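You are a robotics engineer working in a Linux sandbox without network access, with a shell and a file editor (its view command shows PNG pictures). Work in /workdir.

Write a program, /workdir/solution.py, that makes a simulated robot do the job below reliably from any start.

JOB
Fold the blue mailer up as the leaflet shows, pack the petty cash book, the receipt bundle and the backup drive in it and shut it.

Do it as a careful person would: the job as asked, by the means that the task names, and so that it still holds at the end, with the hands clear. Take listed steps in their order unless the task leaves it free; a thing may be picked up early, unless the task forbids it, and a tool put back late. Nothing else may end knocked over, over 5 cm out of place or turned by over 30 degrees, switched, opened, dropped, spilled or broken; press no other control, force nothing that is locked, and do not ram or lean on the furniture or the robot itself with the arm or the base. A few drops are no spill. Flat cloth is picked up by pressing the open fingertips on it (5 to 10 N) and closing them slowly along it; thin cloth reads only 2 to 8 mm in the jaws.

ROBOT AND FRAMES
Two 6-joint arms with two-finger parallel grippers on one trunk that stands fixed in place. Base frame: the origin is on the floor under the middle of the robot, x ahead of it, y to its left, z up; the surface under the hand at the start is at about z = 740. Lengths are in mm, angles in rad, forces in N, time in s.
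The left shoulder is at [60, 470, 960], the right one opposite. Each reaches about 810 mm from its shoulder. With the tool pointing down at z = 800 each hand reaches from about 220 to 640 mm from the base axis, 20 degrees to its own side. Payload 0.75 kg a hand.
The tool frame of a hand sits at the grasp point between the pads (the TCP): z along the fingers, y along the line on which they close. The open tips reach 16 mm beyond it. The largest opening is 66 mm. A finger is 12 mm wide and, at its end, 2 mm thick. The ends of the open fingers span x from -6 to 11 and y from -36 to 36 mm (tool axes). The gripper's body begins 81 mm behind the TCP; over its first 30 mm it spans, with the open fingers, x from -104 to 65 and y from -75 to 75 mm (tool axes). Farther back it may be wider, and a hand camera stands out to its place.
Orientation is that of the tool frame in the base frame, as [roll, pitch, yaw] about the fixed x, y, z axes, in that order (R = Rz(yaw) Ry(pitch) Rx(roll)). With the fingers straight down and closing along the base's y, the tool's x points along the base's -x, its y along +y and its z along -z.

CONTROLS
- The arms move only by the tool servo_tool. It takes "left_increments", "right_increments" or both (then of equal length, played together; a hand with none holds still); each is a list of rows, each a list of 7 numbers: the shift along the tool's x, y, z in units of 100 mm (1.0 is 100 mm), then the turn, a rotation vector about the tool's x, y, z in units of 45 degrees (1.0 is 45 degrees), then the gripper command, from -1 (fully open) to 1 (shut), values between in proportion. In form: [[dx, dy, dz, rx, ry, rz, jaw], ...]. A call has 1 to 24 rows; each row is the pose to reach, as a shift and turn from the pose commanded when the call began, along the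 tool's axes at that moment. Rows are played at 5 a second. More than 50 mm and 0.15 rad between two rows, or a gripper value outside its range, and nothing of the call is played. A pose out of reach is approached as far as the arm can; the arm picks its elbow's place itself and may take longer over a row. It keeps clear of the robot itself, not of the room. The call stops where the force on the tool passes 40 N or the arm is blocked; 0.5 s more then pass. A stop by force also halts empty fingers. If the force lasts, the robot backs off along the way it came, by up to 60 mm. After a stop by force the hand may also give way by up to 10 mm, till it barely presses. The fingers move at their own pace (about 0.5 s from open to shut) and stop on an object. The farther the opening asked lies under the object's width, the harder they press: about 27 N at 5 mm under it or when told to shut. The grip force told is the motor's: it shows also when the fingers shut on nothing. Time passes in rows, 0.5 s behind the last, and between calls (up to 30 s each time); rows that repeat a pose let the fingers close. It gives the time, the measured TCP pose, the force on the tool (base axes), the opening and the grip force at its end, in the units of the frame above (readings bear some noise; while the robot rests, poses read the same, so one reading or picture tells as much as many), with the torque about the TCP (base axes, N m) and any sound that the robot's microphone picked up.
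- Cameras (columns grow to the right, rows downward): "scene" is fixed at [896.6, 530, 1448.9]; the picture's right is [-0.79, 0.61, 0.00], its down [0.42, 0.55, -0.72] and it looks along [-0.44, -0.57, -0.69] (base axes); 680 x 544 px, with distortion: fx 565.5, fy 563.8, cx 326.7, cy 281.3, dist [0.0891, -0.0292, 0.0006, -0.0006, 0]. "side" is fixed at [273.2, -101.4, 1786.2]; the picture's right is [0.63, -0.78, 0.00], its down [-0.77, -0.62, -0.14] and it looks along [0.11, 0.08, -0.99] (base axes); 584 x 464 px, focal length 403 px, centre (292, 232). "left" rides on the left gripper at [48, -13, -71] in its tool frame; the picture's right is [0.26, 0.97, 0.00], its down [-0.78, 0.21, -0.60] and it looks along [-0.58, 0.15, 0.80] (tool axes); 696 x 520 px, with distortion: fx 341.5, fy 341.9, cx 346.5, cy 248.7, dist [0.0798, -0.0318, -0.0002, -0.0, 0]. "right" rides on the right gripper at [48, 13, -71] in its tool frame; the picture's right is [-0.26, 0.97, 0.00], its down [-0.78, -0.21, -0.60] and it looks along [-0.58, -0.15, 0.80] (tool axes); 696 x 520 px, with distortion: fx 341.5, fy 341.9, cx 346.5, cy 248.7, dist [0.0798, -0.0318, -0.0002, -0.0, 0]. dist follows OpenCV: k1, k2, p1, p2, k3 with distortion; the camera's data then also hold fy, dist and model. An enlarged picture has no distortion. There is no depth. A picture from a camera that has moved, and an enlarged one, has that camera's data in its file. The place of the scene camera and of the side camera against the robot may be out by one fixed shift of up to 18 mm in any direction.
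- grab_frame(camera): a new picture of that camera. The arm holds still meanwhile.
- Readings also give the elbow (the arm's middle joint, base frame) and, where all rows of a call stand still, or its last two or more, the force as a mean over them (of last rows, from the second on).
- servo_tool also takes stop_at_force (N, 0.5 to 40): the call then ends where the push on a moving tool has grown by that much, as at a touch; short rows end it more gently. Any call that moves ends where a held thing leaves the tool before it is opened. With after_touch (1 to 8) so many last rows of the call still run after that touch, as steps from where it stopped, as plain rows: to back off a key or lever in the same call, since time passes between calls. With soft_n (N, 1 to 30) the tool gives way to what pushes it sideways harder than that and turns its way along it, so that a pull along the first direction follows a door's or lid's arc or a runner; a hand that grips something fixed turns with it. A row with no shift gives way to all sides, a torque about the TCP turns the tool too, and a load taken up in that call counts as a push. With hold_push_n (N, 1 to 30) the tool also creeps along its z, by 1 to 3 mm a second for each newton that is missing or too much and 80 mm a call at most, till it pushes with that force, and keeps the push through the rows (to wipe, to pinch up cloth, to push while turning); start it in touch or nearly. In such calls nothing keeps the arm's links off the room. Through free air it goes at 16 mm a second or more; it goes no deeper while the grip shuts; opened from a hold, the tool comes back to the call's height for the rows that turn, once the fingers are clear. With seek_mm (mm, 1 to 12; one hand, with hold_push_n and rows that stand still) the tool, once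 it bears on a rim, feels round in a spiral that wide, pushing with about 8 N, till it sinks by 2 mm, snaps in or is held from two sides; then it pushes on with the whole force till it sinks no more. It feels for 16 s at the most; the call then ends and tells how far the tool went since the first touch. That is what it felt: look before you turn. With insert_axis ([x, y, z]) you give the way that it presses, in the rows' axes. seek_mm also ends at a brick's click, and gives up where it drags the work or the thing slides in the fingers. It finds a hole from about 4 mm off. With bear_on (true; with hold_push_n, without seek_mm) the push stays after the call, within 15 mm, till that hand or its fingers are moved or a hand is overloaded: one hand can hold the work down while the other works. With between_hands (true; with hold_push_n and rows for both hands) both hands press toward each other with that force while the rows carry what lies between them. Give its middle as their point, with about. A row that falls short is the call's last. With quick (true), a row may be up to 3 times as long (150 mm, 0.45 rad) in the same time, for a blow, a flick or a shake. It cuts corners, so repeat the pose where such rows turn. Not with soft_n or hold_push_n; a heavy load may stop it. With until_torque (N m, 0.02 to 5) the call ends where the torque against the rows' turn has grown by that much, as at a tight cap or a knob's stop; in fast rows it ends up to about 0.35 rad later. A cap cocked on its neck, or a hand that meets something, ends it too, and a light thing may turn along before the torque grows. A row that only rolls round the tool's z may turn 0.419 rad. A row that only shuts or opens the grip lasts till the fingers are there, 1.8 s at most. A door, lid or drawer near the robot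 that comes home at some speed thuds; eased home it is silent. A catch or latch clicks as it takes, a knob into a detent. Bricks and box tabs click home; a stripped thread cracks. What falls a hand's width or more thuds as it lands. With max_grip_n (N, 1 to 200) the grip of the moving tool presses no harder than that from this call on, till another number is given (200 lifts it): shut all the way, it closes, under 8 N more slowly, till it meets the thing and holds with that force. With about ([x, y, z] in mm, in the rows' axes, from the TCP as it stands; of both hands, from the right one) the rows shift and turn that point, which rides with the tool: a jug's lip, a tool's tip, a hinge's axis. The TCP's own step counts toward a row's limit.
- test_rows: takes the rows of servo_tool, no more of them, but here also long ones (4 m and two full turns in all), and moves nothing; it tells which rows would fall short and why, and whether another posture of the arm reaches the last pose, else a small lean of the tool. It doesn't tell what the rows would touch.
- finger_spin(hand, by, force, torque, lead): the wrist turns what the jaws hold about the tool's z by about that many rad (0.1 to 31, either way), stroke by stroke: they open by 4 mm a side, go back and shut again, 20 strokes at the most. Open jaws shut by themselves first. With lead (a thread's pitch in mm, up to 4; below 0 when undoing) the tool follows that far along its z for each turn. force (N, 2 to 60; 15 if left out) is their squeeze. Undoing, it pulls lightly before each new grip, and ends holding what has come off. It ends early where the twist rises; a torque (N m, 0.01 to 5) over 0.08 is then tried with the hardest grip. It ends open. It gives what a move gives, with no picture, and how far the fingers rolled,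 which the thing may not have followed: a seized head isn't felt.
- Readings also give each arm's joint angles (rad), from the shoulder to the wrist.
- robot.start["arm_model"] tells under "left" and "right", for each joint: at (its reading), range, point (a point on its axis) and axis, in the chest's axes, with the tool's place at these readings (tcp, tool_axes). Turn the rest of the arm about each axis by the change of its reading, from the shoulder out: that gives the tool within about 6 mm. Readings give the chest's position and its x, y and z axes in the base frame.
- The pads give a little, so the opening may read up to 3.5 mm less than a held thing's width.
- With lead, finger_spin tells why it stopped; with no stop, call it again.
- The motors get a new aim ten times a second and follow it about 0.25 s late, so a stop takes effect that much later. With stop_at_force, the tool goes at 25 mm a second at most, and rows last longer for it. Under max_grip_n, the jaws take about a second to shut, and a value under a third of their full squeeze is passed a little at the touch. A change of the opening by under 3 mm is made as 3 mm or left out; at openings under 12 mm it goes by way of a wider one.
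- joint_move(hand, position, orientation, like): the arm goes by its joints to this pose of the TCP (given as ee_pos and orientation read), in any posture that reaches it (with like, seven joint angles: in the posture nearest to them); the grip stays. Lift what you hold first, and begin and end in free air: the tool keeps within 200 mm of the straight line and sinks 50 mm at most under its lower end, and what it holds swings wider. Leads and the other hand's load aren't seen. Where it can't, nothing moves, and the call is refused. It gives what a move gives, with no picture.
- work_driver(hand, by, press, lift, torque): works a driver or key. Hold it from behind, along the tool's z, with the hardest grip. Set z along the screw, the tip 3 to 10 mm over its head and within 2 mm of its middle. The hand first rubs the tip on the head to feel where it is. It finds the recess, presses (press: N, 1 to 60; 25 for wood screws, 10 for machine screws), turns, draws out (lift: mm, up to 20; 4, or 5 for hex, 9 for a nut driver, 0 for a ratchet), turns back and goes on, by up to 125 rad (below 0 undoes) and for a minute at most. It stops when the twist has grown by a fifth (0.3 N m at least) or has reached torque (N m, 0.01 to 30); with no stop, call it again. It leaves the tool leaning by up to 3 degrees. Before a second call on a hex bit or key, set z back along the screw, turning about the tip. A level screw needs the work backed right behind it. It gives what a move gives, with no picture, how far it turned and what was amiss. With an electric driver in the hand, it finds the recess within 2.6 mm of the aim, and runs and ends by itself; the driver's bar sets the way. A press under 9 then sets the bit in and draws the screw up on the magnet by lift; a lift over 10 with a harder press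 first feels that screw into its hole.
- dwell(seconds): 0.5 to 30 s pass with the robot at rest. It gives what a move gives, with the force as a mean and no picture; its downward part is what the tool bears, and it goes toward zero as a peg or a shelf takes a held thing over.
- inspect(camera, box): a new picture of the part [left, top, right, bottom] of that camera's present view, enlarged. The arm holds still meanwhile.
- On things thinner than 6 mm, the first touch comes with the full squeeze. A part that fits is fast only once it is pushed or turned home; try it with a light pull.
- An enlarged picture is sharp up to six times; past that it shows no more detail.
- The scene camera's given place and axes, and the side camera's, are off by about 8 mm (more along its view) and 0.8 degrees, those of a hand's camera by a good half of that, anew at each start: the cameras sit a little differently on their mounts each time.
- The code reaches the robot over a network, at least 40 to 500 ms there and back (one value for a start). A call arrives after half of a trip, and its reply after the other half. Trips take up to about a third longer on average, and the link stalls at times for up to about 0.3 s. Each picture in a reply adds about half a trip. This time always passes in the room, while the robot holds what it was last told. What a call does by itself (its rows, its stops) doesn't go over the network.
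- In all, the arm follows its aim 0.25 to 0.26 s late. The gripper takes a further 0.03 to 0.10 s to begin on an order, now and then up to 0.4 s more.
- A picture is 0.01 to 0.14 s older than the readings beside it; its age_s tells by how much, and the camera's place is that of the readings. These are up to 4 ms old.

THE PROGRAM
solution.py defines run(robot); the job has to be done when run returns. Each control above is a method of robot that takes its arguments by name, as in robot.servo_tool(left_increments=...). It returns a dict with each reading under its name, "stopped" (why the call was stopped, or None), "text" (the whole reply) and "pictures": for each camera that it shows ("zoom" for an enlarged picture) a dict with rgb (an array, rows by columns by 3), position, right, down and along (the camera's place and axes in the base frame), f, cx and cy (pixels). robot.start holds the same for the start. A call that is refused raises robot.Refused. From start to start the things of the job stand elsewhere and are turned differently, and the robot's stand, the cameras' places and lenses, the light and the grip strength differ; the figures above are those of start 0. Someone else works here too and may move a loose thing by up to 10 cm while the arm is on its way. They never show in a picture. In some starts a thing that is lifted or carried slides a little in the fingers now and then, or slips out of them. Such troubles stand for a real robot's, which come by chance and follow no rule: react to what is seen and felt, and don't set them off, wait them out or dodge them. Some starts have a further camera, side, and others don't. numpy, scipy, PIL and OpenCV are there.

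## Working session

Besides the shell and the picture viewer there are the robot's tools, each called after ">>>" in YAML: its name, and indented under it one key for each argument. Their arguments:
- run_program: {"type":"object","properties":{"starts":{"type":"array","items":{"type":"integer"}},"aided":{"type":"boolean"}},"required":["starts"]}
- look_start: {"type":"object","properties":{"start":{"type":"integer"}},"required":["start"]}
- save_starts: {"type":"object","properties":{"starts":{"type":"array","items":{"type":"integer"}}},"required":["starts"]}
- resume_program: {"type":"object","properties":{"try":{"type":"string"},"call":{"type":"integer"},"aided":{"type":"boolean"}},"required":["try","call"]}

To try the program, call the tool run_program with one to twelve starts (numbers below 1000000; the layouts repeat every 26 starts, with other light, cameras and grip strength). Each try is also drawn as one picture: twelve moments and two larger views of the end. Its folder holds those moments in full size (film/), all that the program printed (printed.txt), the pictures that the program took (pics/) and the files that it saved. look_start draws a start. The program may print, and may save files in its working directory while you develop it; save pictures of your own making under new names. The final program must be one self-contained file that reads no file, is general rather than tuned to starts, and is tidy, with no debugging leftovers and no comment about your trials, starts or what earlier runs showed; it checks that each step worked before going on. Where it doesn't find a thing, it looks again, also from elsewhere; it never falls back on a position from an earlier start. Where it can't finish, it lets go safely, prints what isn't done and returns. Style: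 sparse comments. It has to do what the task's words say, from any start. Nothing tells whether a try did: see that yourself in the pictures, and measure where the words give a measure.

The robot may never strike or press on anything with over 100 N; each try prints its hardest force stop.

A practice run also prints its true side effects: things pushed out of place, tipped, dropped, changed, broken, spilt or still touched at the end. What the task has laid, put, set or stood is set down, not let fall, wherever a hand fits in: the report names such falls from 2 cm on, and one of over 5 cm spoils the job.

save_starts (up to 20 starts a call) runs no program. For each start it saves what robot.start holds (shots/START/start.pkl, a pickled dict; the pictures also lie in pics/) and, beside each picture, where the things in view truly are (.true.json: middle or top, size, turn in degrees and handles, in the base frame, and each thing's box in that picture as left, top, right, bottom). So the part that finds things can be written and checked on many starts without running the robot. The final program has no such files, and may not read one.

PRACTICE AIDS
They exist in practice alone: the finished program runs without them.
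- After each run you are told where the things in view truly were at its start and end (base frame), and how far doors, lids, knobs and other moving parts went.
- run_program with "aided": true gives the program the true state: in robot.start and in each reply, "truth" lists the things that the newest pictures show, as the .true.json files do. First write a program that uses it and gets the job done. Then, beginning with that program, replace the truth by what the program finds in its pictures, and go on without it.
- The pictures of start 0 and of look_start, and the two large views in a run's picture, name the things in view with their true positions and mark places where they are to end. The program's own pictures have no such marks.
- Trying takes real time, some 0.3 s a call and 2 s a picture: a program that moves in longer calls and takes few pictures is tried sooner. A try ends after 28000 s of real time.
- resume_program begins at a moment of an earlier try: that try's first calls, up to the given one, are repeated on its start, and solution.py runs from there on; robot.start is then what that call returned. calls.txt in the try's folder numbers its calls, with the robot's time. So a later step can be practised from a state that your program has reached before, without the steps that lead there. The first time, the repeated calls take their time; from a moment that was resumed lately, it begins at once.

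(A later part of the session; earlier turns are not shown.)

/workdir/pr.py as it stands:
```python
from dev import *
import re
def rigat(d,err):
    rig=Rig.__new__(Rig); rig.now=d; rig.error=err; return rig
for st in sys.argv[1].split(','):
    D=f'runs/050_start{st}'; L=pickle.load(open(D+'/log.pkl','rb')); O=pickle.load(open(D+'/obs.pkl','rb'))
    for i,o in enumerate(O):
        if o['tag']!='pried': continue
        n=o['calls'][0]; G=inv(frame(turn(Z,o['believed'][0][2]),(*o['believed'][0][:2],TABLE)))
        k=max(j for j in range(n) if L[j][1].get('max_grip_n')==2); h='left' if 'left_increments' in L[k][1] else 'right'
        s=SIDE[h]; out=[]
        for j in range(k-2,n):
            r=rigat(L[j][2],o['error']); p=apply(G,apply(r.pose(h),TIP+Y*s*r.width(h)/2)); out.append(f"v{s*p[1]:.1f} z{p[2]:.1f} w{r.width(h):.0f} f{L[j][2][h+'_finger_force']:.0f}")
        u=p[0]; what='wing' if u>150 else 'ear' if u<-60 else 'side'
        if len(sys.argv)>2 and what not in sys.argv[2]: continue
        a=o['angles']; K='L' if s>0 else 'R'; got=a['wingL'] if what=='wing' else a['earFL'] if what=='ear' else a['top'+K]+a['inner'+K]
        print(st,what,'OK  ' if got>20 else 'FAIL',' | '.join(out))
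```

```bash
cd /workdir; python3 pr.py 11,12,14,16,18,19,26,29,34,39,41,43 ear,side | cut -c1-170; for s in 14 34 41; do echo "#### $s"; awk '/== 2/{p=1} p' runs/050_start$s/trace.txt | cut -c1-200 | head -12; done
```

```text
11 ear OK   v175.4 z0.6 w66 f1 | v175.5 z0.8 w66 f1 | v169.3 z1.5 w53 f2 | v169.5 z0.6 w54 f2 | v169.3 z0.5 w54 f3 | v150.4 z45.7 w50 f2
11 side OK   v258.9 z-1.0 w66 f0 | v259.4 z-0.9 w66 f0 | v250.0 z0.3 w42 f1 | v250.2 z-0.8 w40 f3 | v250.2 z-0.9 w40 f2 | v223.5 z54.1 w40 f2 | v220.8 z56.5 w39 f2
11 side OK   v255.9 z1.2 w66 f1 | v256.0 z1.2 w66 f0 | v252.2 z1.5 w53 f2 | v252.1 z1.1 w52 f2 | v252.4 z0.9 w48 f1 | v223.6 z57.2 w42 f4 | v220.9 z59.4 w41 f3
12 ear OK   v174.6 z-0.6 w66 f1 | v174.6 z-0.6 w66 f1 | v165.6 z0.2 w45 f1 | v165.4 z-0.5 w45 f2 | v165.3 z-0.6 w45 f2 | v147.7 z44.4 w45 f2
12 side OK   v256.8 z-0.3 w66 f0 | v256.8 z-0.3 w66 f0 | v251.8 z0.5 w52 f1 | v251.8 z-0.4 w50 f1 | v251.9 z-0.4 w46 f2 | v224.5 z55.0 w42 f2 | v221.7 z56.4 w42 f2
12 side OK   v260.6 z-1.6 w66 f0 | v260.6 z-1.7 w66 f1 | v249.7 z-0.3 w41 f2 | v249.7 z-1.5 w42 f4 | v249.7 z-1.6 w42 f4 | v221.7 z53.5 w41 f2 | v219.5 z55.4 w41 f1
14 ear OK   v173.3 z1.0 w66 f0 | v173.4 z0.8 w66 f0 | v166.8 z1.6 w48 f2 | v167.2 z1.2 w47 f1 | v167.3 z1.2 w47 f1 | v146.9 z46.6 w41 f2
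16 ear OK   v173.3 z0.4 w66 f0 | v173.3 z0.3 w66 f0 | v167.6 z0.6 w48 f2 | v167.5 z0.5 w49 f3 | v167.5 z0.4 w48 f2 | v149.9 z44.8 w45 f3
16 side OK   v256.8 z0.5 w66 f0 | v256.8 z0.6 w66 f0 | v250.9 z1.6 w50 f1 | v250.7 z0.3 w47 f3 | v250.6 z0.1 w43 f2 | v223.4 z56.3 w40 f1 | v220.3 z58.0 w40 f2
18 ear OK   v174.6 z0.1 w66 f0 | v174.6 z-0.0 w66 f0 | v167.7 z1.1 w48 f2 | v167.6 z0.1 w48 f3 | v167.3 z0.1 w48 f4 | v148.9 z45.4 w48 f2
18 side OK   v253.8 z0.1 w66 f0 | v253.8 z0.1 w66 f0 | v251.3 z0.6 w52 f2 | v251.4 z0.0 w42 f2 | v251.4 z-0.1 w42 f2 | v223.5 z57.0 w39 f2 | v220.4 z59.4 w39 f2
18 side OK   v258.8 z0.3 w66 f0 | v258.8 z0.3 w66 f0 | v252.0 z1.0 w50 f1 | v251.9 z-0.0 w51 f2 | v251.9 z-0.0 w51 f3 | v226.3 z53.9 w50 f2 | v225.4 z54.9 w50 f2
19 ear OK   v171.5 z0.8 w66 f0 | v171.6 z0.8 w66 f0 | v167.5 z1.1 w54 f1 | v167.8 z0.9 w51 f2 | v167.7 z0.9 w47 f2 | v144.7 z49.7 w35 f3
26 ear OK   v174.3 z-0.5 w66 f0 | v174.4 z-0.5 w66 f0 | v166.4 z0.1 w45 f2 | v166.4 z-0.7 w45 f2 | v166.3 z-0.7 w45 f3 | v149.1 z43.2 w45 f2
29 ear FAIL v172.1 z1.1 w66 f1 | v172.0 z0.9 w66 f0 | v166.8 z1.0 w50 f2 | v166.8 z1.0 w49 f1 | v167.0 z1.1 w43 f3 | v133.4 z48.6 w21 f0
29 ear OK   v172.5 z1.3 w66 f1 | v172.6 z1.1 w66 f0 | v164.4 z2.2 w47 f2 | v164.5 z2.0 w47 f2 | v164.6 z1.9 w47 f2 | v126.5 z47.8 w6 f3
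34 ear FAIL v173.7 z1.5 w66 f0 | v173.8 z1.5 w66 f0 | v168.4 z2.2 w51 f1 | v168.5 z1.6 w52 f2 | v168.7 z1.6 w51 f1 | v136.7 z46.0 w27 f0
34 ear OK   v173.4 z1.5 w66 f0 | v173.5 z1.6 w66 f0 | v167.3 z2.2 w48 f2 | v167.3 z2.1 w48 f2 | v167.3 z2.1 w48 f2 | v131.1 z46.2 w13 f0
39 ear OK   v172.6 z0.1 w66 f1 | v172.7 z0.1 w66 f0 | v165.7 z0.7 w48 f2 | v165.8 z-0.3 w45 f2 | v165.7 z-0.3 w45 f1 | v144.1 z48.0 w35 f3
39 side FAIL v256.1 z-0.1 w66 f0 | v256.1 z0.0 w66 f0 | v251.0 z1.0 w52 f2 | v251.4 z-0.3 w48 f1 | v251.2 z-0.1 w44 f2 | v207.3 z58.0 w18 f0 | v196.7 z60.8 w0 f0
39 side OK   v258.6 z0.0 w66 f0 | v258.6 z0.1 w66 f0 | v251.1 z1.0 w45 f2 | v251.1 z-0.1 w45 f3 | v250.9 z-0.2 w45 f2 | v226.4 z55.8 w45 f2 | v224.0 z57.8 w45 f2
41 ear OK   v172.8 z0.8 w66 f0 | v172.8 z0.8 w66 f0 | v168.6 z0.8 w51 f3 | v168.6 z0.6 w51 f2 | v168.5 z0.6 w50 f1 | v148.3 z46.6 w44 f3
43 ear OK   v175.7 z0.6 w66 f0 | v175.8 z0.8 w66 f0 | v166.9 z1.7 w42 f2 | v166.8 z0.9 w43 f4 | v166.6 z0.7 w43 f5 | v146.8 z47.8 w43 f2
43 side OK   v257.6 z0.7 w66 f0 | v257.6 z0.6 w66 f0 | v252.4 z1.3 w49 f1 | v252.3 z0.8 w49 f2 | v252.4 z0.8 w49 f2 | v225.0 z55.4 w45 f2 | v223.4 z57.8 w45 f1
#### 14
== 2 folding the ears in
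> folding an ear 148
496 obs [386 0 4.4]  #31
TROUBLE folding an ear a pose was out of reach <lambda>:1462 crease_ear:1449 go:608
503   trouble [386 0 4.5]  |l p[-107  157   38] m[0 0 0] F[-2  3  5] w0 |r p[-11 -54   2] m[0 0 0] F[ 6  7 19] w0 #32
520 obs [381 -6 4.2]  #33
> folding an ear 155
530 obs [381 -6 4.1]  #34
TROUBLE folding an ear a pose was out of reach <lambda>:1462 crease_ear:1449 go:608
536   trouble [381 -6 4.3]  |l p[-108  157   39] m[0 0 0] F[-2  4  5] w0 |r p[-12 -54   2] m[0 0 0] F[ 5  7 20] w0 #35
553 obs [377 -12 4.1]  #36
> folding an ear 160
#### 34
== 2 folding the ears in
> folding an ear 148
509 obs [391 5 4.4]  #31
TROUBLE folding an ear a pose was out of reach <lambda>:1462 crease_ear:1449 go:608
516   trouble [391 5 4.4]  |l p[-103  155   33] m[0 0 0] F[-2  3  5] w0 |r p[-13 -56   2] m[0 0 0] F[ 2  2 20] w0 #32
534 obs [386 0 4.3]  #33
> folding an ear 155
543 obs [387 1 4.2]  #34
TROUBLE folding an ear a pose was out of reach <lambda>:1462 crease_ear:1449 go:608
550   trouble [387 1 4.3]  |l p[-103  156   34] m[0 0 0] F[-2  3  4] w0 |r p[-14 -55   2] m[0 0 0] F[ 2  3 21] w0 #35
568 obs [383 -4 4.2]  #36
> folding an ear 160
#### 41
== 2 folding the ears in
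> folding an ear 148
561 obs [396 7 7.8]  #36
TROUBLE folding an ear a pose was out of reach <lambda>:1462 crease_ear:1449 go:608
568   trouble [396 7 7.8]  |l p[-110  147   36] m[0 0 0] F[-2  4  5] w0 |r p[-13 -54   2] m[0 0 0] F[ 6  6 22] w0 #37
584 obs [392 1 7.9]  #38
> folding an ear 155
593 obs [392 1 7.9]  #39 e.lid-2
TROUBLE folding an ear the left arm cannot reach [259. 127. 778.] <lambda>:1462 crease_ear:1449 go:608
598   trouble [392 1 7.9]  |l p[-114  154  100] m[ 0  0 -2] F[1 0 3] w0 |r p[-12 -54   2] m[0 1 1] F[ 4  4 21] w0 #40
612 obs [392 1 7.9] earBL=-9 #41
> folding an ear 160
```

```bash
cd /workdir; ls; wc -l src/*.py; cat src/h_job.py | sed -n 1,380p
```

```text
__pycache__
an1.py
an2.py
c1.py
c2.py
c3.py
c4.py
cal.pkl
cal1.py
cal2.py
cal3.py
chk.py
corner.py
dev.py
devjob.py
devtail.py
dry.py
dump.py
e1.py
e10.py
e11.py
e12.py
e13.py
e14.py
e15.py
e16.py
e17.py
e18.py
e19.py
e2.py
e20.py
e21.py
e3.py
e4.py
e5.py
e6.py
e7.py
e8.py
e9.py
foot.py
fr.py
fr2.py
fr3.py
fr4.py
fr5.py
geo.py
hull.py
it0.py
it1.py
it2.py
it3.py
ks.py
lg.py
lib0.py
locals.json
mk.sh
mont.py
ob.py
opt.py
pics
plan.py
poses.json
pr.py
runs
s1.py
s2.py
shots
sim2d.py
solution.py
src
src_v1
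st.py
start0
tint.py
tk.py
tk2.py
tk3.py
tmp
vis0.py
x_common.py
  141 src/a_core.py
   91 src/b_box.py
   88 src/c_view.py
  109 src/d_err.py
  259 src/e_rig.py
  189 src/f_track.py
   70 src/f_xitems.py
   59 src/g_cal.py
  733 src/h_job.py
   13 src/z_run.py
 1752 total


# ---------------------------------------------------------------- the job

FIRST_PLACE, WORK_PLACE = vec(325, 10, 3), vec(405, 0, 0)
LETTER = {1: 'L', -1: 'R'}
# fingertip place, heading, tilt, spin: for looking at the mailer (in its frame) and at the table (in the base frame)
VANTAGE = {'front': ((-47, 285, 190), -80, 25, -80), 'middle': ((50, 285, 190), -100, 25, -100),
           'back': ((133, 285, 190), -80, 25, -80), 'high': ((-86, 201, 287), -52, 37, -52)}
LOOKOUTS = [((255, 430, 990), 0, 0, 0), ((430, 300, 990), 0, 12, 0), ((330, 135, 1000), -90, 8, 0)]
# the leading fingertip's way round a side flap: v, z, tilt of the tool, gap of the jaws
ROLL = [(222, 37, 48, 0), (197, 63, 48, 0), (169, 86, 48, 0), (140, 100, 44, 20), (112, 103, 38, 52), (88, 99, 34, 64),
        (68, 86, 24, 64), (58, 68, 12, 64), (60, 52, 4, 62), (68, 36, 0, 55), (77, 22, -2, 47), (80, 7, -2, 44)]


def within_reach(s, point, spin=None):
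    """A fingertip pose at a point of the base frame, leaning from the shoulder as far as the reach asks."""
    dx, dy = point[:2] - vec(60, 470 * s)
    heading = np.degrees(np.arctan2(dy, dx))
    tilt = np.interp(np.hypot(dx, dy), [525, 620, 700, 750], [6, 23, 40, 55])
    R = attitude(heading, tilt, heading if spin is None else spin)
    return frame(R, point - R @ TIP)


def polar(r, angle, behind=0.0):
    """A point `r` along a panel that stands at `angle`, and `behind` its middle plane: (along the flat, off it)."""
    return vec(r * cosd(angle) + behind * sind(angle), r * sind(angle) - behind * cosd(angle))


def leaned(T, degrees):
    """The pose swung about the jaws' line at the fingertips, which draws the gripper's body back."""
    R = turn(Y, -degrees)
    return T @ frame(R, TIP - R @ TIP)


def leaning(du, dv):
    """Heading and tilt of fingers that go that far along u and v for each mm down."""
    return np.degrees([np.arctan2(dv, du), np.arctan(np.hypot(du, dv))])


def stages(a, b, step):
    return np.linspace(a, b, max(1, int(np.ceil(abs(b - a) / step))) + 1)


class Bench:
    """What is known of the mailer and the things, and the ways of looking, holding and backing off."""

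    def __init__(self, robot):
        self.rig = Rig(robot)
        self.place = None
        self.angles = dict.fromkeys(CREASES, 0.0)
        self.doubts = {}
        self.locked = set()
        self.items = {}
        self.holding = {}
        self.vantage = {}

    # ---- poses in the box's frame, given for the left hand and mirrored for the right

    def ground(self, place=None):
        x, y, yaw = self.place if place is None else place
        return frame(turn(Z, yaw), (x, y, TABLE))

    def at(self, s, point, heading, tilt, spin, finger=0.0):
        """Tool pose with `point` at the fingertips' middle, or `finger` mm from it along the jaws' line."""
        return self.ground() @ hand_pose(s, vec(*point), heading, tilt, spin) @ frame(None, (0, -s * finger, 0))

    def clamp(self, s, panel, angles, point, slant, flipped=False):
        """Tool pose with the jaws across a flap at a point of the flat blank; `slant` turns the fingers toward +u."""
        z, y = vec(sind(slant), -s * cosd(slant), 0), Z * s * (1 if flipped else -1)
        R = np.c_[np.cross(y, z), y, z]
        F = panel_frames(shift(self.ground(), Z * 2.1), {**self.angles, **angles})[panel]
        return F @ frame(R, vec(point[0], s * point[1], 0) - R @ TIP)

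    def near(self, s, spin=-45):
        return self.at(s, (-50, 205, 140), -90, 15, spin)

    def stand_by(self, *sides, vantage='front'):
        self.rig.swing({HAND[s]: [(self.at(s, *VANTAGE[vantage]), OPEN)] for s in sides})
        self.vantage.update(dict.fromkeys(sides, vantage))

    def look_out(self, hands, n=0):
        self.rig.swing({h: [(hand_pose(SIDE[h], *LOOKOUTS[n]), OPEN)] for h in hands})

    # ---- looking

    def expect(self, spread=15, **angles):
        self.angles.update(angles)
        self.doubts.update(dict.fromkeys(angles, spread))

    def views(self):
        frames = panel_frames(on_table(*self.place), self.angles)
        points = np.vstack([apply(frames[name], np.pad(p[3], ((0, 0), (0, 1)))) for name, p in PANELS.items()])
        points = np.vstack([points + d for d in block((-35, 35), (-35, 35), (0, 35))])
        return [self.rig.zoom(c, points) for c in self.rig.fixed] + [self.rig.look(h) for h in HANDS]

    def observe(self):
        """Finds the mailer's place and angles; where that is unclear, the free hands look from elsewhere too."""
        rig, views = self.rig, self.views()
        state = np.r_[self.place, [self.angles[name] for name in CREASES]]
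        spreads = np.r_[3, 3, 1, [0.1 if name in self.locked else self.doubts.get(name, 2 + 2 * (abs(self.angles[name]) > 3))
                                  for name in CREASES]]
        needed = np.r_[40, [4 * (name in self.doubts and name[:3] != 'top') for name in CREASES]]
        free = [s for s in (1, -1) if s not in self.holding]
        others = [v for v in ('high', 'middle', 'front') if v != self.vantage.get(free[0])]
        for vantage in (*others[:2], None):
            best, found, shown = track(views, state, spreads)
            if found[0] < 0.45 * shown[0]:
                views += [rig.look(c) for c in rig.fixed]
                best, found, shown = track(views, state, spreads, far=True)
                state[:3] = best[:3]
            self.place, clear = best[:3], found >= np.maximum(needed, 0.45 * shown * (needed > 0))
            if clear.all() or not vantage:
                break
            with suppress(Failed):
                self.stand_by(*free, vantage=vantage)
            views += [rig.look(HAND[s]) for s in free]
        if found[0] < 0.3 * shown[0]:
            raise Failed('the mailer was not seen clearly')
        self.angles.update(zip(CREASES, best[3:]))
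        self.doubts = {}

    def locate(self, names):
        """Finds things on the table, from one lookout after the other; gives those that were not found."""
        rig, views = self.rig, []
        for n in range(len(LOOKOUTS) + 1):
            views += [rig.look(c) for c in (*rig.fixed, *HANDS)]
            found = {name: find_item(name, views, (500, 0), (300, 620)) for name in names}
            self.items.update({name: place for name, (score, place) in found.items() if score > 0.47})
            names = [name for name in names if found[name][0] < (0.56 if n < len(LOOKOUTS) else 0.47)]
            if not names or n == len(LOOKOUTS):
                return names
            self.look_out(HANDS, n)

    def find(self, *names):
        missing = self.locate(names)
        if missing:
            raise Failed(f'the {missing[0]} was not found')

    # ---- trying and backing off

    def see_to(self, what, done, action, settings):
        """Acts with one setting after the other, until the pictures show that it has worked."""
        for setting in settings:
            if done():
                return
            try:
                action(setting)
            except Failed as trouble:
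                print(f'Trouble with {what}: {trouble}')
                self.recover()
            self.observe()
        if not done():
            raise Failed(f'{what} did not succeed')

    def recover(self):
        self.doubts = {name: 20 for name in CREASES if name not in self.locked and abs(self.angles[name]) > 3}
        for _ in range(3):
            self.back_off()
            with suppress(Failed):
                return self.stand_by(1, -1)

    def back_off(self):
        """Frees the card and draws the hands back the way that their fingers point."""
        rig = self.rig
        for s in sorted((1, -1), key=lambda s: s in self.holding):
            h = HAND[s]
            with suppress(Failed):
                rig.relax(h)
                gripping = rig.jaw[h] > jaw_for(30) and rig.width(h) > 0.8
                rig.grip(h, jaw_for(rig.width(h) + 30) if gripping else rig.jaw[h])
                if s in self.holding:
                    self.lift_off([h], 20)
            with suppress(Failed):
                rig.go(h, rig.pose(h) @ frame(None, -65 * Z), step=15)
            with suppress(Failed):
                rig.go(h, shift(rig.pose(h), Z * max(TABLE + 140 - rig.tip(h)[2], 10)), step=20)
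        self.holding = {}

    # ---- pressing and dragging

    def press_on(self, poses, force):
        """Sets shut fingertips down from just above and bears on what lies under them."""
        self.rig.move({h: [shift(T, Z * 13)] for h, T in poses.items()})
        self.rig.move({h: [T] for h, T in poses.items()}, step=3)
        self.rig.press({h: -force * Z for h in poses})

    def lift_off(self, hands, height):
        rig = self.rig
        rig.relax(*hands)
        rig.move({h: [shift(rig.goal[h], Z * z) for z in (4, 12, height)] for h in hands}, step=25)

    def drag(self, paths, force, step):
        self.rig.swing({h: [(shift(path[0], Z * 70), SHUT)] for h, path in paths.items()})
        self.press_on({h: path[0] for h, path in paths.items()}, force)
        self.rig.move({h: path[1:] for h, path in paths.items()}, step=step)
        self.lift_off(list(paths), 70)

    def hold(self, s, point, angles, force):
        """One fingertip holds the blank down while the other hand works."""
        if self.holding.get(s) != point:
            self.let_go()
            h, T = HAND[s], self.at(s, (*point, 1), *angles)
            self.rig.swing({h: [(self.near(s, np.clip(angles[2], -150, 60)), SHUT), shift(T, Z * 95)]})
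            self.holding[s] = point
            self.press_on({h: T}, force)
            self.observe()

    def let_go(self, vantage='front'):
        for s in list(self.holding):
            self.lift_off([HAND[s]], 110)
            self.stand_by(s, vantage=vantage)
            del self.holding[s]


class Job(Bench):

    def get_ready(self):
        self.place = calibrate(self.rig)
        self.clear_table()

    def clear_table(self):
        """Slides the three things aside, within easy reach and out of the blank's way."""
        self.find(*THINGS)
        spots = {}
        for s in (1, -1):
            names = sorted((n for n in THINGS if s * (self.items[n][1] - self.place[1]) > 0), key=lambda n: self.items[n][0])
            for name, x in zip(names, (285, 435, 560)[len(names) == 1:]):
                spots[name] = s, vec(x, np.clip(0.75 * self.place[1] + 470 * s, -480, 480))
        for _ in range(8):
            paths, names = {}, []
            for name, (s, spot) in spots.items():
                here = self.items[name][:2]
                if HAND[s] not in paths and np.linalg.norm(here - spot) > 35:
                    via = spot + (20, -120 * s) if here[0] > 480 and s * (spot[1] - here[1]) > 150 else (here + spot) / 2
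                    points = np.vstack([np.linspace(here, via, 4), np.linspace(via, spot, 4)[1:]])
                    paths[HAND[s]] = [within_reach(s, vec(*p, TABLE + THICK - 1)) for p in points]
                    names.append(name)
            if not paths:
                return
            try:
                self.drag(paths, 4, 12)
            except Failed as trouble:
                print(f'Trouble with sliding things aside: {trouble}')
                self.back_off()
            self.look_out(paths)
            self.find(*THINGS)
        raise Failed('the things could not be slid aside')

    def shift_blank(self, target, limits, point, spin):
        def slide(_):
            places = np.linspace(self.place, target + np.clip(target - self.place, (-3, -7, -3), (3, 7, 3)), 5)
            self.drag({HAND[s]: [within_reach(s, apply(self.ground(p), (point[0], s * point[1], 1)), p[2] + s * spin)
                                 for p in places] for s in (1, -1)}, 7, 7)
            self.place = target
            self.stand_by(1, -1)
        self.let_go()
        self.see_to('sliding the blank into place', lambda: np.linalg.norm((self.place - target) / limits) < 1, slide, range(5))

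    # ---- getting a flap off the table

    def pry(self, s, u, root, length, end):
        """Lifts a flap by a light pressure on its edge, so that its crease keeps it off the table."""
        def tip(r, z):
            return self.at(s, (u, root + r + 6, z), -90, 5, 0, 33)
        rig, h = self.rig, HAND[s]
        rig.swing({h: [(tip(length, 75), OPEN)]})
        rig.go(h, tip(length, 10))
        rig.settle(h, tries=2)
        rig.go(h, tip(length, -2), step=2)
        table = rig.pose(h)[2, 3] - tip(length, 0)[2, 3]
        rig.relax(h, lift=0.1)
        rig.grip(h, SHUT, 2)
        rig.go(h, tip(length, table - 2), step=2)
        rig.press({h: -6 * Z}, rows=1)
        rig.load[h] = np.zeros(3)
        rig.go(h, *[tip(*(polar(length, a) + (0, table))) for a in stages(0, end, 7)], step=3)
        self.note('pried', h)
        rig.wait(4)
        rig.grip(h, OPEN)
        rig.go(h, shift(rig.goal[h], Z * 30))

    def catch(self, h, T):
        """Slides the lower open finger under a raised flap and shuts the jaws on it."""
        rig = self.rig
        outside = shift(T, -45 * unit(T[:3, 2] * (1, 1, 0)))
        rig.swing({h: [(shift(outside, Z * 70), OPEN)]})
        rig.go(h, outside, step=20)
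        rig.settle(h, tries=3)
        rig.go(h, T, step=6)
        rig.go(h, (T, jaw_for(16)))
        rig.grip(h, SHUT)
        self.note('caught', h)
        if rig.width(h) < 0.8:
            raise Failed('the jaws missed the flap')

    def slip_off(self, *hands):
        rig = self.rig
        rig.move({h: [(rig.goal[h], jaw_for(34))] * 2 + [rig.goal[h] @ frame(None, -70 * Z)] for h in hands}, step=20)

    # ---- front and back walls

    def pry_wing(self, _):
        self.hold(-1, (185, 45), (-50, 22, -60), 14)
        self.pry(1, 208, 97, 60.5, 28 if self.angles['wingL'] < 6 else 42)
        self.expect(wingL=max(self.angles['wingL'], 6))
        self.stand_by(1, vantage='back')

    def start_back_wall(self, enough):
        def grip(wall, wing):
            return self.clamp(1, 'wingL', {'back': wall, 'lid': 0, 'wingL': wing}, (185, 135), slant, flipped=True)
        rig, begin = self.rig, self.angles['back'] * (self.angles['back'] > 8)
        self.see_to('lifting a wing', lambda: self.angles['wingL'] > enough or begin, self.pry_wing, range(7))
        self.hold(-1, (-28, 65), (-35, 13, -90), 20)
        for slant in (-15, -11, -7, -3):
            if rig.reaches('left', shift(grip(begin, 44), vec(12, 45, 70))):
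                break
        rig.swing({'left': [self.at(1, (170, 210, 120), -100, 25, -100)]})
        self.catch('left', grip(begin, 44))
        rig.go('left', *[grip(a, 44 - 0.35 * a) for a in stages(begin, 112, 8)], step=10)
        rig.wait(5)
        self.note('top', 'left')
        rig.go('left', *[grip(a, 5) for a in stages(112, 68, 8)], step=14)
        self.slip_off('left')
        self.expect(back=52, wingL=16)
        self.stand_by(1)
        self.let_go()

    def hold_middle(self):
        self.hold(-1, (24, 40), (-90, 22, 100), 24)

    def pry_ear(self, _):
        self.hold_middle()
        self.pry(1, -96, 105, 62.5, 45)
        self.expect(earFL=20)
        self.stand_by(1)

    def start_front_wall(self, enough):
        def grip(wall, ear):
            return self.clamp(1, 'earFL', {'front': wall, 'earFL': ear}, (-103, 143), 15)
        begin = self.angles['front'] * (self.angles['front'] > 8)
        self.see_to('lifting an ear', lambda: self.angles['earFL'] > enough or begin, self.pry_ear, range(6))
        self.hold_middle()
        self.catch('left', grip(begin, 44))
        self.rig.go('left', *[grip(a, 44 + 0.18 * a) for a in stages(begin, 64, 8)], step=10)
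        self.rig.wait(4)
        self.note('top', 'left')
        self.rig.go('left', grip(52, 48), grip(42, 42), step=14)
        self.slip_off('left')
        self.expect(front=35, earFL=32)
        self.stand_by(1)

    def flatten_ear(self, end):
        def tip(a, above=3):
            F = panel_frames(frame(None, Z * 2.1), {**self.angles, 'earFL': a})['earFL']
            return self.at(1, apply(F, (-104, 153, above)), -90, 12, -20)
        rig = self.rig
        self.hold_middle()
        rig.swing({'left': [(shift(tip(40), Z * 70), SHUT)]})
        rig.go('left', tip(self.angles['earFL'], 14), tip(end), step=8)
        rig.wait(4)
        self.note('flat', 'left')
        rig.go('left', shift(tip(10), Z * 70), step=20)
        self.expect(earFL=8, front=self.angles['front'] - 7)
        self.stand_by(1)

    def crease_front_wall(self, end):
        def tip(a):
            lean, below = np.interp(a, [14, 45, 100, 150], [6, 12, 5, 0]), np.interp(a, [14, 60], [14, 11])
            r, z = polar(68.7, a, 1.4) - (below * np.tan(np.radians(lean + 4)) + np.interp(a, [25, 60], [4, 0]), below)
            if a > 70:
                r, z = polar(57, a, 2)
            return self.at(1, (-66.5 - r, 38, z + 2), *leaning(*np.tan(np.radians([lean, -15]))), 90, 33)
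        rig = self.rig
        self.hold_middle()
        begin = min(self.angles['front'], 75)
        outside = shift(tip(begin), -11 * self.ground()[:3, 0])
        rig.swing({'left': [(self.near(1, 30), OPEN), shift(outside, Z * 60)]})
        rig.go('left', outside, step=15)
        rig.go('left', *[tip(a) for a in stages(begin, end, 14)], step=7)
```

```bash
cd /workdir; cat src/h_job.py | sed -n 380,800p
```

```text
        rig.go('left', *[tip(a) for a in stages(begin, end, 14)], step=7)
        rig.settle('left', tries=1)
        rig.wait(5)
        self.note('front held', 'left')
        rig.go('left', *[tip(a) for a in stages(end, 76, 20)], shift(tip(76), Z * 60), step=15)
        self.expect(front=88, earFL=-22, earFR=-22)
        rig.swing({'left': [self.near(1)]})
        self.stand_by(1, vantage='middle')

    def push_back_wall(self, s, end, seconds):
        def rod(a, v=84):
            u, z = polar(76, a, 6)
            return self.at(s, (66.5 + u, v, z + 2), -100, 65, -100)
        rig, h, begin = self.rig, HAND[s], min(self.angles['back'], 80) - 8
        rig.swing({h: [(self.at(s, (20, 250, 140), -100, 40, -100), SHUT), shift(rod(begin, 220), Z * 50)]})
        rig.go(h, rod(begin, 190), rod(begin, 120))
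        rig.go(h, rod(begin), *[rod(a) for a in stages(begin, end, 11)[1:]], step=7)
        if seconds:
            rig.settle(h, tries=2)
            rig.wait(seconds)
        self.note('back held', h)
        rig.go(h, *[rod(a) for a in stages(end, 74, 15)], rod(74, 215), step=15)
        self.expect(back=88)
        self.stand_by(s)

    def crease_back_wall(self, end):
        self.hold(-1, (-20, 160), (-90, 40, -120), 20)
        self.push_back_wall(1, end, 5)
        self.expect(earBL=-15, earBR=-15, wingL=18)

    def raise_walls(self):
        angles = self.angles
        self.observe()
        self.shift_blank(FIRST_PLACE, (11, 18, 7.5), (100, 135), -15)
        self.see_to('lifting the back wall', lambda: angles['back'] > 38, self.start_back_wall, (7.5, 13, 13))
        self.shift_blank(WORK_PLACE, (11, 15, 5), (-10, 140), -75)
        self.mark('pose2')
        self.see_to('lifting the front wall', lambda: angles['front'] > 22, self.start_front_wall, (12, 20, 20))
        self.see_to('flattening an ear', lambda: angles['earFL'] < 16, self.flatten_ear, (-12, -16, -20))
        self.mark('frontstart')
        self.see_to('folding the front wall', lambda: angles['front'] > 84, self.crease_front_wall, (155, 160, 165))
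        self.mark('front')
        self.see_to('folding the back wall', lambda: angles['back'] > 85, self.crease_back_wall, (168, 172, 175))

    # ---- ears and side walls

    def hold_floor(self, s):
        self.hold(s, (-12, 55), (-90, 10, -180), 20)

    def crease_ear(self, s, k, end):
        """Pushes a front (k = -1) or back (k = 1) ear round into the box."""
        def tip(a):
            v, u = polar(52, a, 5)
            if k < 0:
                angles = np.interp(a, [35, 80], [-70, -88]), 47, -60
            else:
                angles = np.interp(a, [0, 55, 105, 143], [-110, -88, -88, -75]), 54, np.interp(a, [105, 143], [0, 10])
            return self.at(s, (k * (66.5 - u), 105 + v, 25), *angles)
        rig, h, name = self.rig, HAND[s], 'ear' + 'FB'[k > 0] + LETTER[s]
        self.hold_floor(-s)
        begin = min(self.angles[name], 70) - 20
        outside = tip(begin) @ frame(None, (-45 if k > 0 else -25) * Z)
        rig.swing({h: [(shift(outside, Z * 60), SHUT)]})
        rig.go(h, outside, tip(begin))
        rig.go(h, *[tip(a) for a in stages(begin, end, 15)[1:]], step=7)
        rig.settle(h, tries=1)
        rig.wait(5)
        self.note(name + ' held', h)
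        rig.go(h, *[tip(a) for a in stages(end, 70, 20)], tip(70) @ frame(None, -70 * Z), step=15)
        self.expect(**{name: 86})
        self.stand_by(s)

    def fold_ears(self, sides=(1, -1)):
        for s in sides:
            for k in (-1, 1):
                self.see_to('folding an ear', lambda: self.angles['ear' + 'FB'[k > 0] + LETTER[s]] > 78,
                            lambda end: self.crease_ear(s, k, end), (148, 155, 160))

    def square_walls(self, s):
        """Nudges both walls upright: where they lean out, the ears stand too high for the side wall to roll over."""
        def tip(u, z=58):
            return self.at(s, (u, 50, z), -90, 10, 0)
        rig, h = self.rig, HAND[s]
        self.hold_floor(-s)
        self.push_back_wall(s, 91, 0)
        rig.swing({h: [(tip(-102, 105), SHUT)]})
        rig.go(h, tip(-102))
        rig.go(h, tip(-88), tip(-73), step=5)
        self.note('front nudged', h)
        rig.go(h, tip(-98), tip(-98, 105), step=15)
        self.expect(6, front=88)
        self.stand_by(s)

    def side_angles(self, s):
        return [self.angles[name + LETTER[s]] for name in ('outer', 'top', 'inner')]

    def pry_side(self, s):
        self.hold_floor(-s)
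        self.pry(s, -12, 184.2, 67.3, 55)
        self.expect(20, **{'top' + LETTER[s]: 12, 'inner' + LETTER[s]: 12})
        self.stand_by(s)

    def roll_side(self, s):
        """The leading fingertip curls the side flap over the ears; the jaws then pinch it and rock it into its slots."""
        def jaws(*way):
            return [(leaned(self.at(s, (-22, v, z), -90, tilt, 0, -gap / 2), 16), jaw_for(gap)) for v, z, tilt, gap in way]
        rig, h, k = self.rig, HAND[s], LETTER[s]
        self.hold_floor(-s)
        flat = panel_frames(frame(None, Z * 2.1), self.angles)['inner' + k]
        v, z = max(apply(flat, [(0, s * 184.2, 0), (0, s * 251.5, 0)])[:, 1:] * (s, 1), key=lambda p: p[0])
        way = [p for p in ROLL if p[0] < v + 30]
        if v > 225:
            way = [(v + out, max(z - 18, 5), 48, 0) for out in (16, 0)] + way
        rig.swing({h: jaws((way[0][0] + 4, way[0][1] + 60, *way[0][2:]))})
        rig.go(h, *jaws(way[0]), step=15)
        rig.settle(h, tries=1)
        rig.go(h, *jaws(*way[1:]), step=6)
        self.note('roll', h)
        rig.go(h, *jaws((81, 9, -3, 36), (82, 12, -3, 31)), step=3)
        rig.go(h, *jaws((100, 12, -3, 0), (103, 13, 0, 0), (105, 15, 4, 0), (105, 15, 4, 0)), step=3)
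        self.note('pinched', h)
        rig.go(h, *jaws((105, 8, -5, 0), (105, 8, -5, 0)), step=3)
        self.note('rocked', h)
        rig.go(h, *jaws((94, 16, 0, 22), (88, 20, 0, 34), (88, 90, 0, 34)), step=15)
        rig.go(h, *jaws((103, 90, 0, 0)))
        self.press_on({h: leaned(self.at(s, (-5, 103, 73), -90, 0, 0), 25)}, 25)
        self.note('pressed', h)
        self.lift_off([h], 50)
        self.expect(50, **{name + k: 90 for name in ('outer', 'top', 'inner')})
        self.stand_by(s)

    def fold_side(self, s):
        def standing():
            outer, top, inner = self.side_angles(s)
            return outer > 80 and top + inner > 160

        def attempt(n):
            if not standing():
                self.rig.clicks = 0
                self.fold_ears([s])
                with suppress(Failed):
                    self.see_to('squaring the walls', lambda: min(self.angles['front'], self.angles['back']) > 87 or n,
                                self.square_walls, [s])
                self.see_to('flattening a wing', lambda: self.angles['wing' + k] < 7,
                            lambda end: self.turn_wings([s], end, -2), (-18, -24, -30))
                self.see_to('lifting a side flap', lambda: sum(self.side_angles(s)) > 15, lambda _: self.pry_side(s), range(6))
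                self.mark('pried' + k)
            self.roll_side(s)
        k = LETTER[s]
        self.see_to('rolling a side wall in', lambda: standing() and self.rig.clicks >= 2, attempt, range(4))
        self.locked |= {name + k for name in ('earF', 'earB', 'outer', 'top', 'inner')}
        self.angles.update(dict.fromkeys(self.locked, 90.0))

    # ---- packing

    def take(self, name, s):
        """Grips a thing across its width and lifts it a little; gives the pose in which it was gripped."""
        def grasp(z):
            x, y, yaw = self.items[name]
            return hand_pose(s, vec(x, s * y, TABLE + z), 0, 0, wrap(s * yaw + 45, 180) - 45)
        rig, h = self.rig, HAND[s]
        rig.swing({h: [(grasp(115) @ frame(None, 30 * X), OPEN)]})
        score, place = find_item(name, [rig.look(h)], self.items[name][:2], (30, 30))
        if score < 0.45:
            raise Failed(f'the {name} is not where it was')
        self.items[name] = place
        rig.swing({h: [grasp(60)]})
        rig.go(h, grasp(28))
        rig.settle(h)
        rig.go(h, grasp(4), step=6)
        rig.grip(h, SHUT, 20)
        self.note('gripped', h)
        if not self.carries(h):
            rig.grip(h, OPEN)
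            raise Failed(f'the jaws missed the {name}')
        rig.go(h, grasp(30), step=10)
        return grasp(4)

    def carries(self, h):
        return 45 < self.rig.width(h) < 61

    def put_in(self, name, again):
        """Lays a thing on those in the box; tells whether it is in there."""
        def over(z, v=12):
            return self.at(s, (np.interp(z, [40, 62], [-9, -22]), v, z), 0, 0, -90)
        if again and self.in_box(name):
            return True
        s = 1 if self.items[name][1] > self.place[1] else -1
        rig, h, floor = self.rig, HAND[s], CARD + THINGS.index(name) * THICK + 4
        origin = self.take(name, s)
        try:
            rig.swing({h: [over(30, 260), over(100, 200)]})
            if not self.carries(h):
                raise Failed(f'the {name} slipped')
            rig.go(h, over(100), over(62), over(floor + 14), step=22)
            rig.settle(h, within=2, tries=1)
            rig.go(h, over(floor - 2), step=4)
        except Failed:
            if self.carries(h):
                rig.go(h, shift(rig.pose(h), Z * (TABLE + 110 - rig.tip(h)[2])))
                rig.swing({h: [over(110, 260), shift(origin, Z * 30)]})
                rig.go(h, origin, step=6)
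            rig.grip(h, OPEN)
            raise
        self.note('set', h)
        set_down = self.carries(h)
        rig.grip(h, jaw_for(64))
        rig.go(h, over(max(floor + 14, 40)), over(62), over(100), over(115, 150), step=22)
        self.stand_by(s)
        return set_down

    def in_box(self, name):
        """Looks for a thing that has moved or slipped: on the table, and then among those in the box."""
        if not self.locate([name]):
            return np.all(np.abs(apply(inv(self.ground()), (*self.items[name][:2], TABLE))[:2]) < (HALF_U, HALF_V))
        top = TABLE + CARD + THICK * (THINGS.index(name) + 1)
        if find_item(name, [self.rig.look(c) for c in (*self.rig.fixed, *HANDS)], self.place[:2], (45, 75), top)[0] < 0.33:
            raise Failed(f'the {name} was not found')
        return True

    def pack(self, name):
        results = [False]
        self.let_go()
        self.see_to(f'packing the {name}', lambda: results[-1], lambda n: results.append(self.put_in(name, n)), range(5))

    # ---- the lid

    def turn_wings(self, sides, end, rest):
        """Clamps lid wings, holds them at `end` until the creases have set, and lets go at `rest`."""
        def grip(s, a):
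            return self.clamp(s, 'wing' + LETTER[s], {'wing' + LETTER[s]: a}, (220, 137), -53)
        rig, hands = self.rig, [HAND[s] for s in sides]
        begin = {s: self.angles['wing' + LETTER[s]] for s in sides}
        rig.swing({HAND[s]: [(shift(self.near(s), Z * 60), jaw_for(50)), grip(s, begin[s]) @ frame(None, -70 * Z)] for s in sides})
        rig.move({HAND[s]: [grip(s, begin[s]), (grip(s, begin[s]), SHUT), grip(s, begin[s])] for s in sides}, step=15)
        self.note('wings', *hands)
        count = len(stages(begin[sides[0]], end, 9))
        rig.move({HAND[s]: [grip(s, a) for a in np.linspace(begin[s], end, count)] for s in sides}, step=12)
        rig.wait(4)
        self.note('wings held', *hands)
        rig.move({HAND[s]: [grip(s, a) for a in stages(end, rest, 12)] for s in sides}, step=15)
        self.slip_off(*hands)
        self.expect(**{'wing' + LETTER[s]: rest for s in sides})
        self.stand_by(*sides)

    def crease_wings(self, end):
        """Pinches each wing against the lid."""
        def jaws(s, a, out=0):
            v, u = polar(45, a, 2)
            gap = (u + 2) / 0.95 + np.interp(a, [50, 90, 110], [16, 4, 0]) if a > 50 else 54
            lean = (lid[0] - 66.5) * 1.0
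            return self.at(s, (66.5 + lean - u, 97 + v + out, lid[2]), -108, 65, -108, -gap / 2), jaw_for(gap)
        rig, sides = self.rig, (1, -1)
        lid = apply(panel_frames(frame(None, Z * 2.1), self.angles)['lid'], (214, 0, 0))
        begin = min(self.angles['wingL'], self.angles['wingR'], 85) - 12
        rig.swing({HAND[s]: [jaws(s, begin, 70)] for s in sides})
        rig.move({HAND[s]: [jaws(s, begin, 10)] for s in sides})
        rig.move({HAND[s]: [jaws(s, a) for a in stages(begin, end, 12)] for s in sides}, step=5)
        rig.wait(6)
        self.note('wings pinched', *HANDS)
        rig.move({HAND[s]: [jaws(s, a) for a in stages(end, 80, 20)] + [jaws(s, 80, 100)] for s in sides}, step=12)
        self.expect(wingL=93, wingR=93)
        self.stand_by(1, -1, vantage='high')

    def fold_wings(self):
        def short(enough):
            return [s for s in (1, -1) if self.angles['wing' + LETTER[s]] < enough]
        self.see_to('turning the wings', lambda: not short(38), lambda _: self.turn_wings(short(38), 92, 54), range(3))
        self.mark('wings0')
        self.see_to('folding the wings', lambda: not short(86), self.crease_wings, (157, 162, 166))

    def hold_wall(self):
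        """The right hand lays both open fingertips on its side wall, clear of the lid."""
        if not self.holding:
            T = self.at(-1, (0, 104, 76), -90, 70, -90)
            self.rig.swing({'right': [(shift(T, self.ground()[:3, :3] @ vec(0, -25, 50)), OPEN)]})
            self.rig.go('right', shift(T, Z * 13))
            self.rig.settle('right', tries=3)
            self.holding[-1] = (0, 104)
            self.press_on({'right': T}, 13)
            self.observe()

    def fold_tuck(self, end):
        def grip(a):
            return self.clamp(1, 'tuck', {'lid': self.angles['lid'] - min(self.lid_angle(), 0), 'tuck': a}, (310, 50), -60)
        self.hold_wall()
        rig, begin = self.rig, self.angles['tuck']
        rig.swing({'left': [(shift(self.near(1), Z * 170), OPEN), grip(begin) @ frame(None, -60 * Z)]})
        rig.go('left', grip(begin), (grip(begin), SHUT), grip(begin), step=15)
        self.note('tuck gripped', 'left')
        rig.go('left', *[grip(a) for a in stages(begin, end, 9)], step=12)
        rig.wait(4)
        self.note('tuck held', *HANDS)
        rig.go('left', *[grip(a) for a in stages(end, 0.58 * end, 12)], step=15)
        self.slip_off('left')
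        self.expect(tuck=0.58 * end)
        self.stand_by(1, vantage='high')

    def lid_angle(self):
        return self.angles['back'] + self.angles['lid'] - 90

    def shut_lid(self, force):
        """One finger steers the tuck flap in behind the front wall while the other presses the lid down."""
        def astride(lid, tuck, above=0):
            z, u = polar(LID, lid) + polar(40, lid + tuck, 1.4)
            lean = np.interp(lid, [30, 65], [0, 22])
            gap = np.clip((40 * sind(tuck) + 1.4) / cosd(lid - lean), np.interp(lid, [20, 45], [64, 44]), 64)
            angles = leaning(np.tan(np.radians(lean)), np.interp(lid, [0, 45], [-0.8, -0.1]))
            return self.at(1, (66.5 - u, 5, 70.2 + z + above), *angles, -90, -gap / 2), jaw_for(gap)

        def on_lid(lid, r=100, lean=0, above=0):
            z, u = polar(r, lid, 1.4)
            return self.at(1, (66.5 - u, 5, 70.2 + z + above), *leaning(np.tan(np.radians(lean)), -0.1), -90, 33), OPEN
        rig = self.rig
        self.hold_wall()
        lid, tuck = self.lid_angle(), self.angles['tuck']
        if lid < 66:
            over, jaw = astride(lid, tuck, 45)
            rig.swing({'left': [(shift(over, Y * 130), jaw), over]})
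            rig.go('left', astride(lid, tuck, 12))
            way = [(lid + t * (55 - lid), np.interp(t, [0, 0.55, 0.82, 1], [tuck + 4, max(tuck + 4, 76), 92, 112]))
                   for t in np.linspace(0, 1, 12)]
            rig.go('left', *[astride(*p) for p in way], step=6)
            rig.settle('left', tries=1)
            self.note('tuck over', *HANDS)
            rig.go('left', astride(60, 113), astride(65, 113), astride(70, 110), step=3)
            self.note('tuck in', *HANDS)
            rig.go('left', on_lid(70, 86, 14), step=4)
            lid = 71
        else:
            rig.swing({'left': [on_lid(lid, above=60)]})
            rig.go('left', on_lid(lid, above=12))
        rig.go('left', *[on_lid(a) for a in stages(lid, 91, 5)], step=4)
        self.note('down', *HANDS)
        rig.press({'left': -force * Z})
        rig.wait(5)
        self.note('pressed', 'left')
        self.lift_off(['left'], 80)
        self.expect(30, lid=90)
        self.angles['tuck'] = 90
        self.stand_by(1, vantage='high')

    def close(self):
        self.see_to('folding the tuck flap', lambda: self.angles['tuck'] > 45, self.fold_tuck, (100, 108, 115))
        self.mark('tuck')
        self.see_to('shutting the lid', lambda: self.lid_angle() > 86, self.shut_lid, (12, 16, 20, 20))
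        self.let_go('high')

    def steps(self):
        return [('making room', self.get_ready), ('raising the front and back walls', self.raise_walls),
                ('folding the ears in', self.fold_ears), ('rolling the right side in', lambda: self.fold_side(-1)),
                ('rolling the left side in', lambda: self.fold_side(1)),
                *[(f'packing the {name}', lambda name=name: self.pack(name)) for name in THINGS],
                ('folding the wings', self.fold_wings), ('shutting the lid', self.close)]
```

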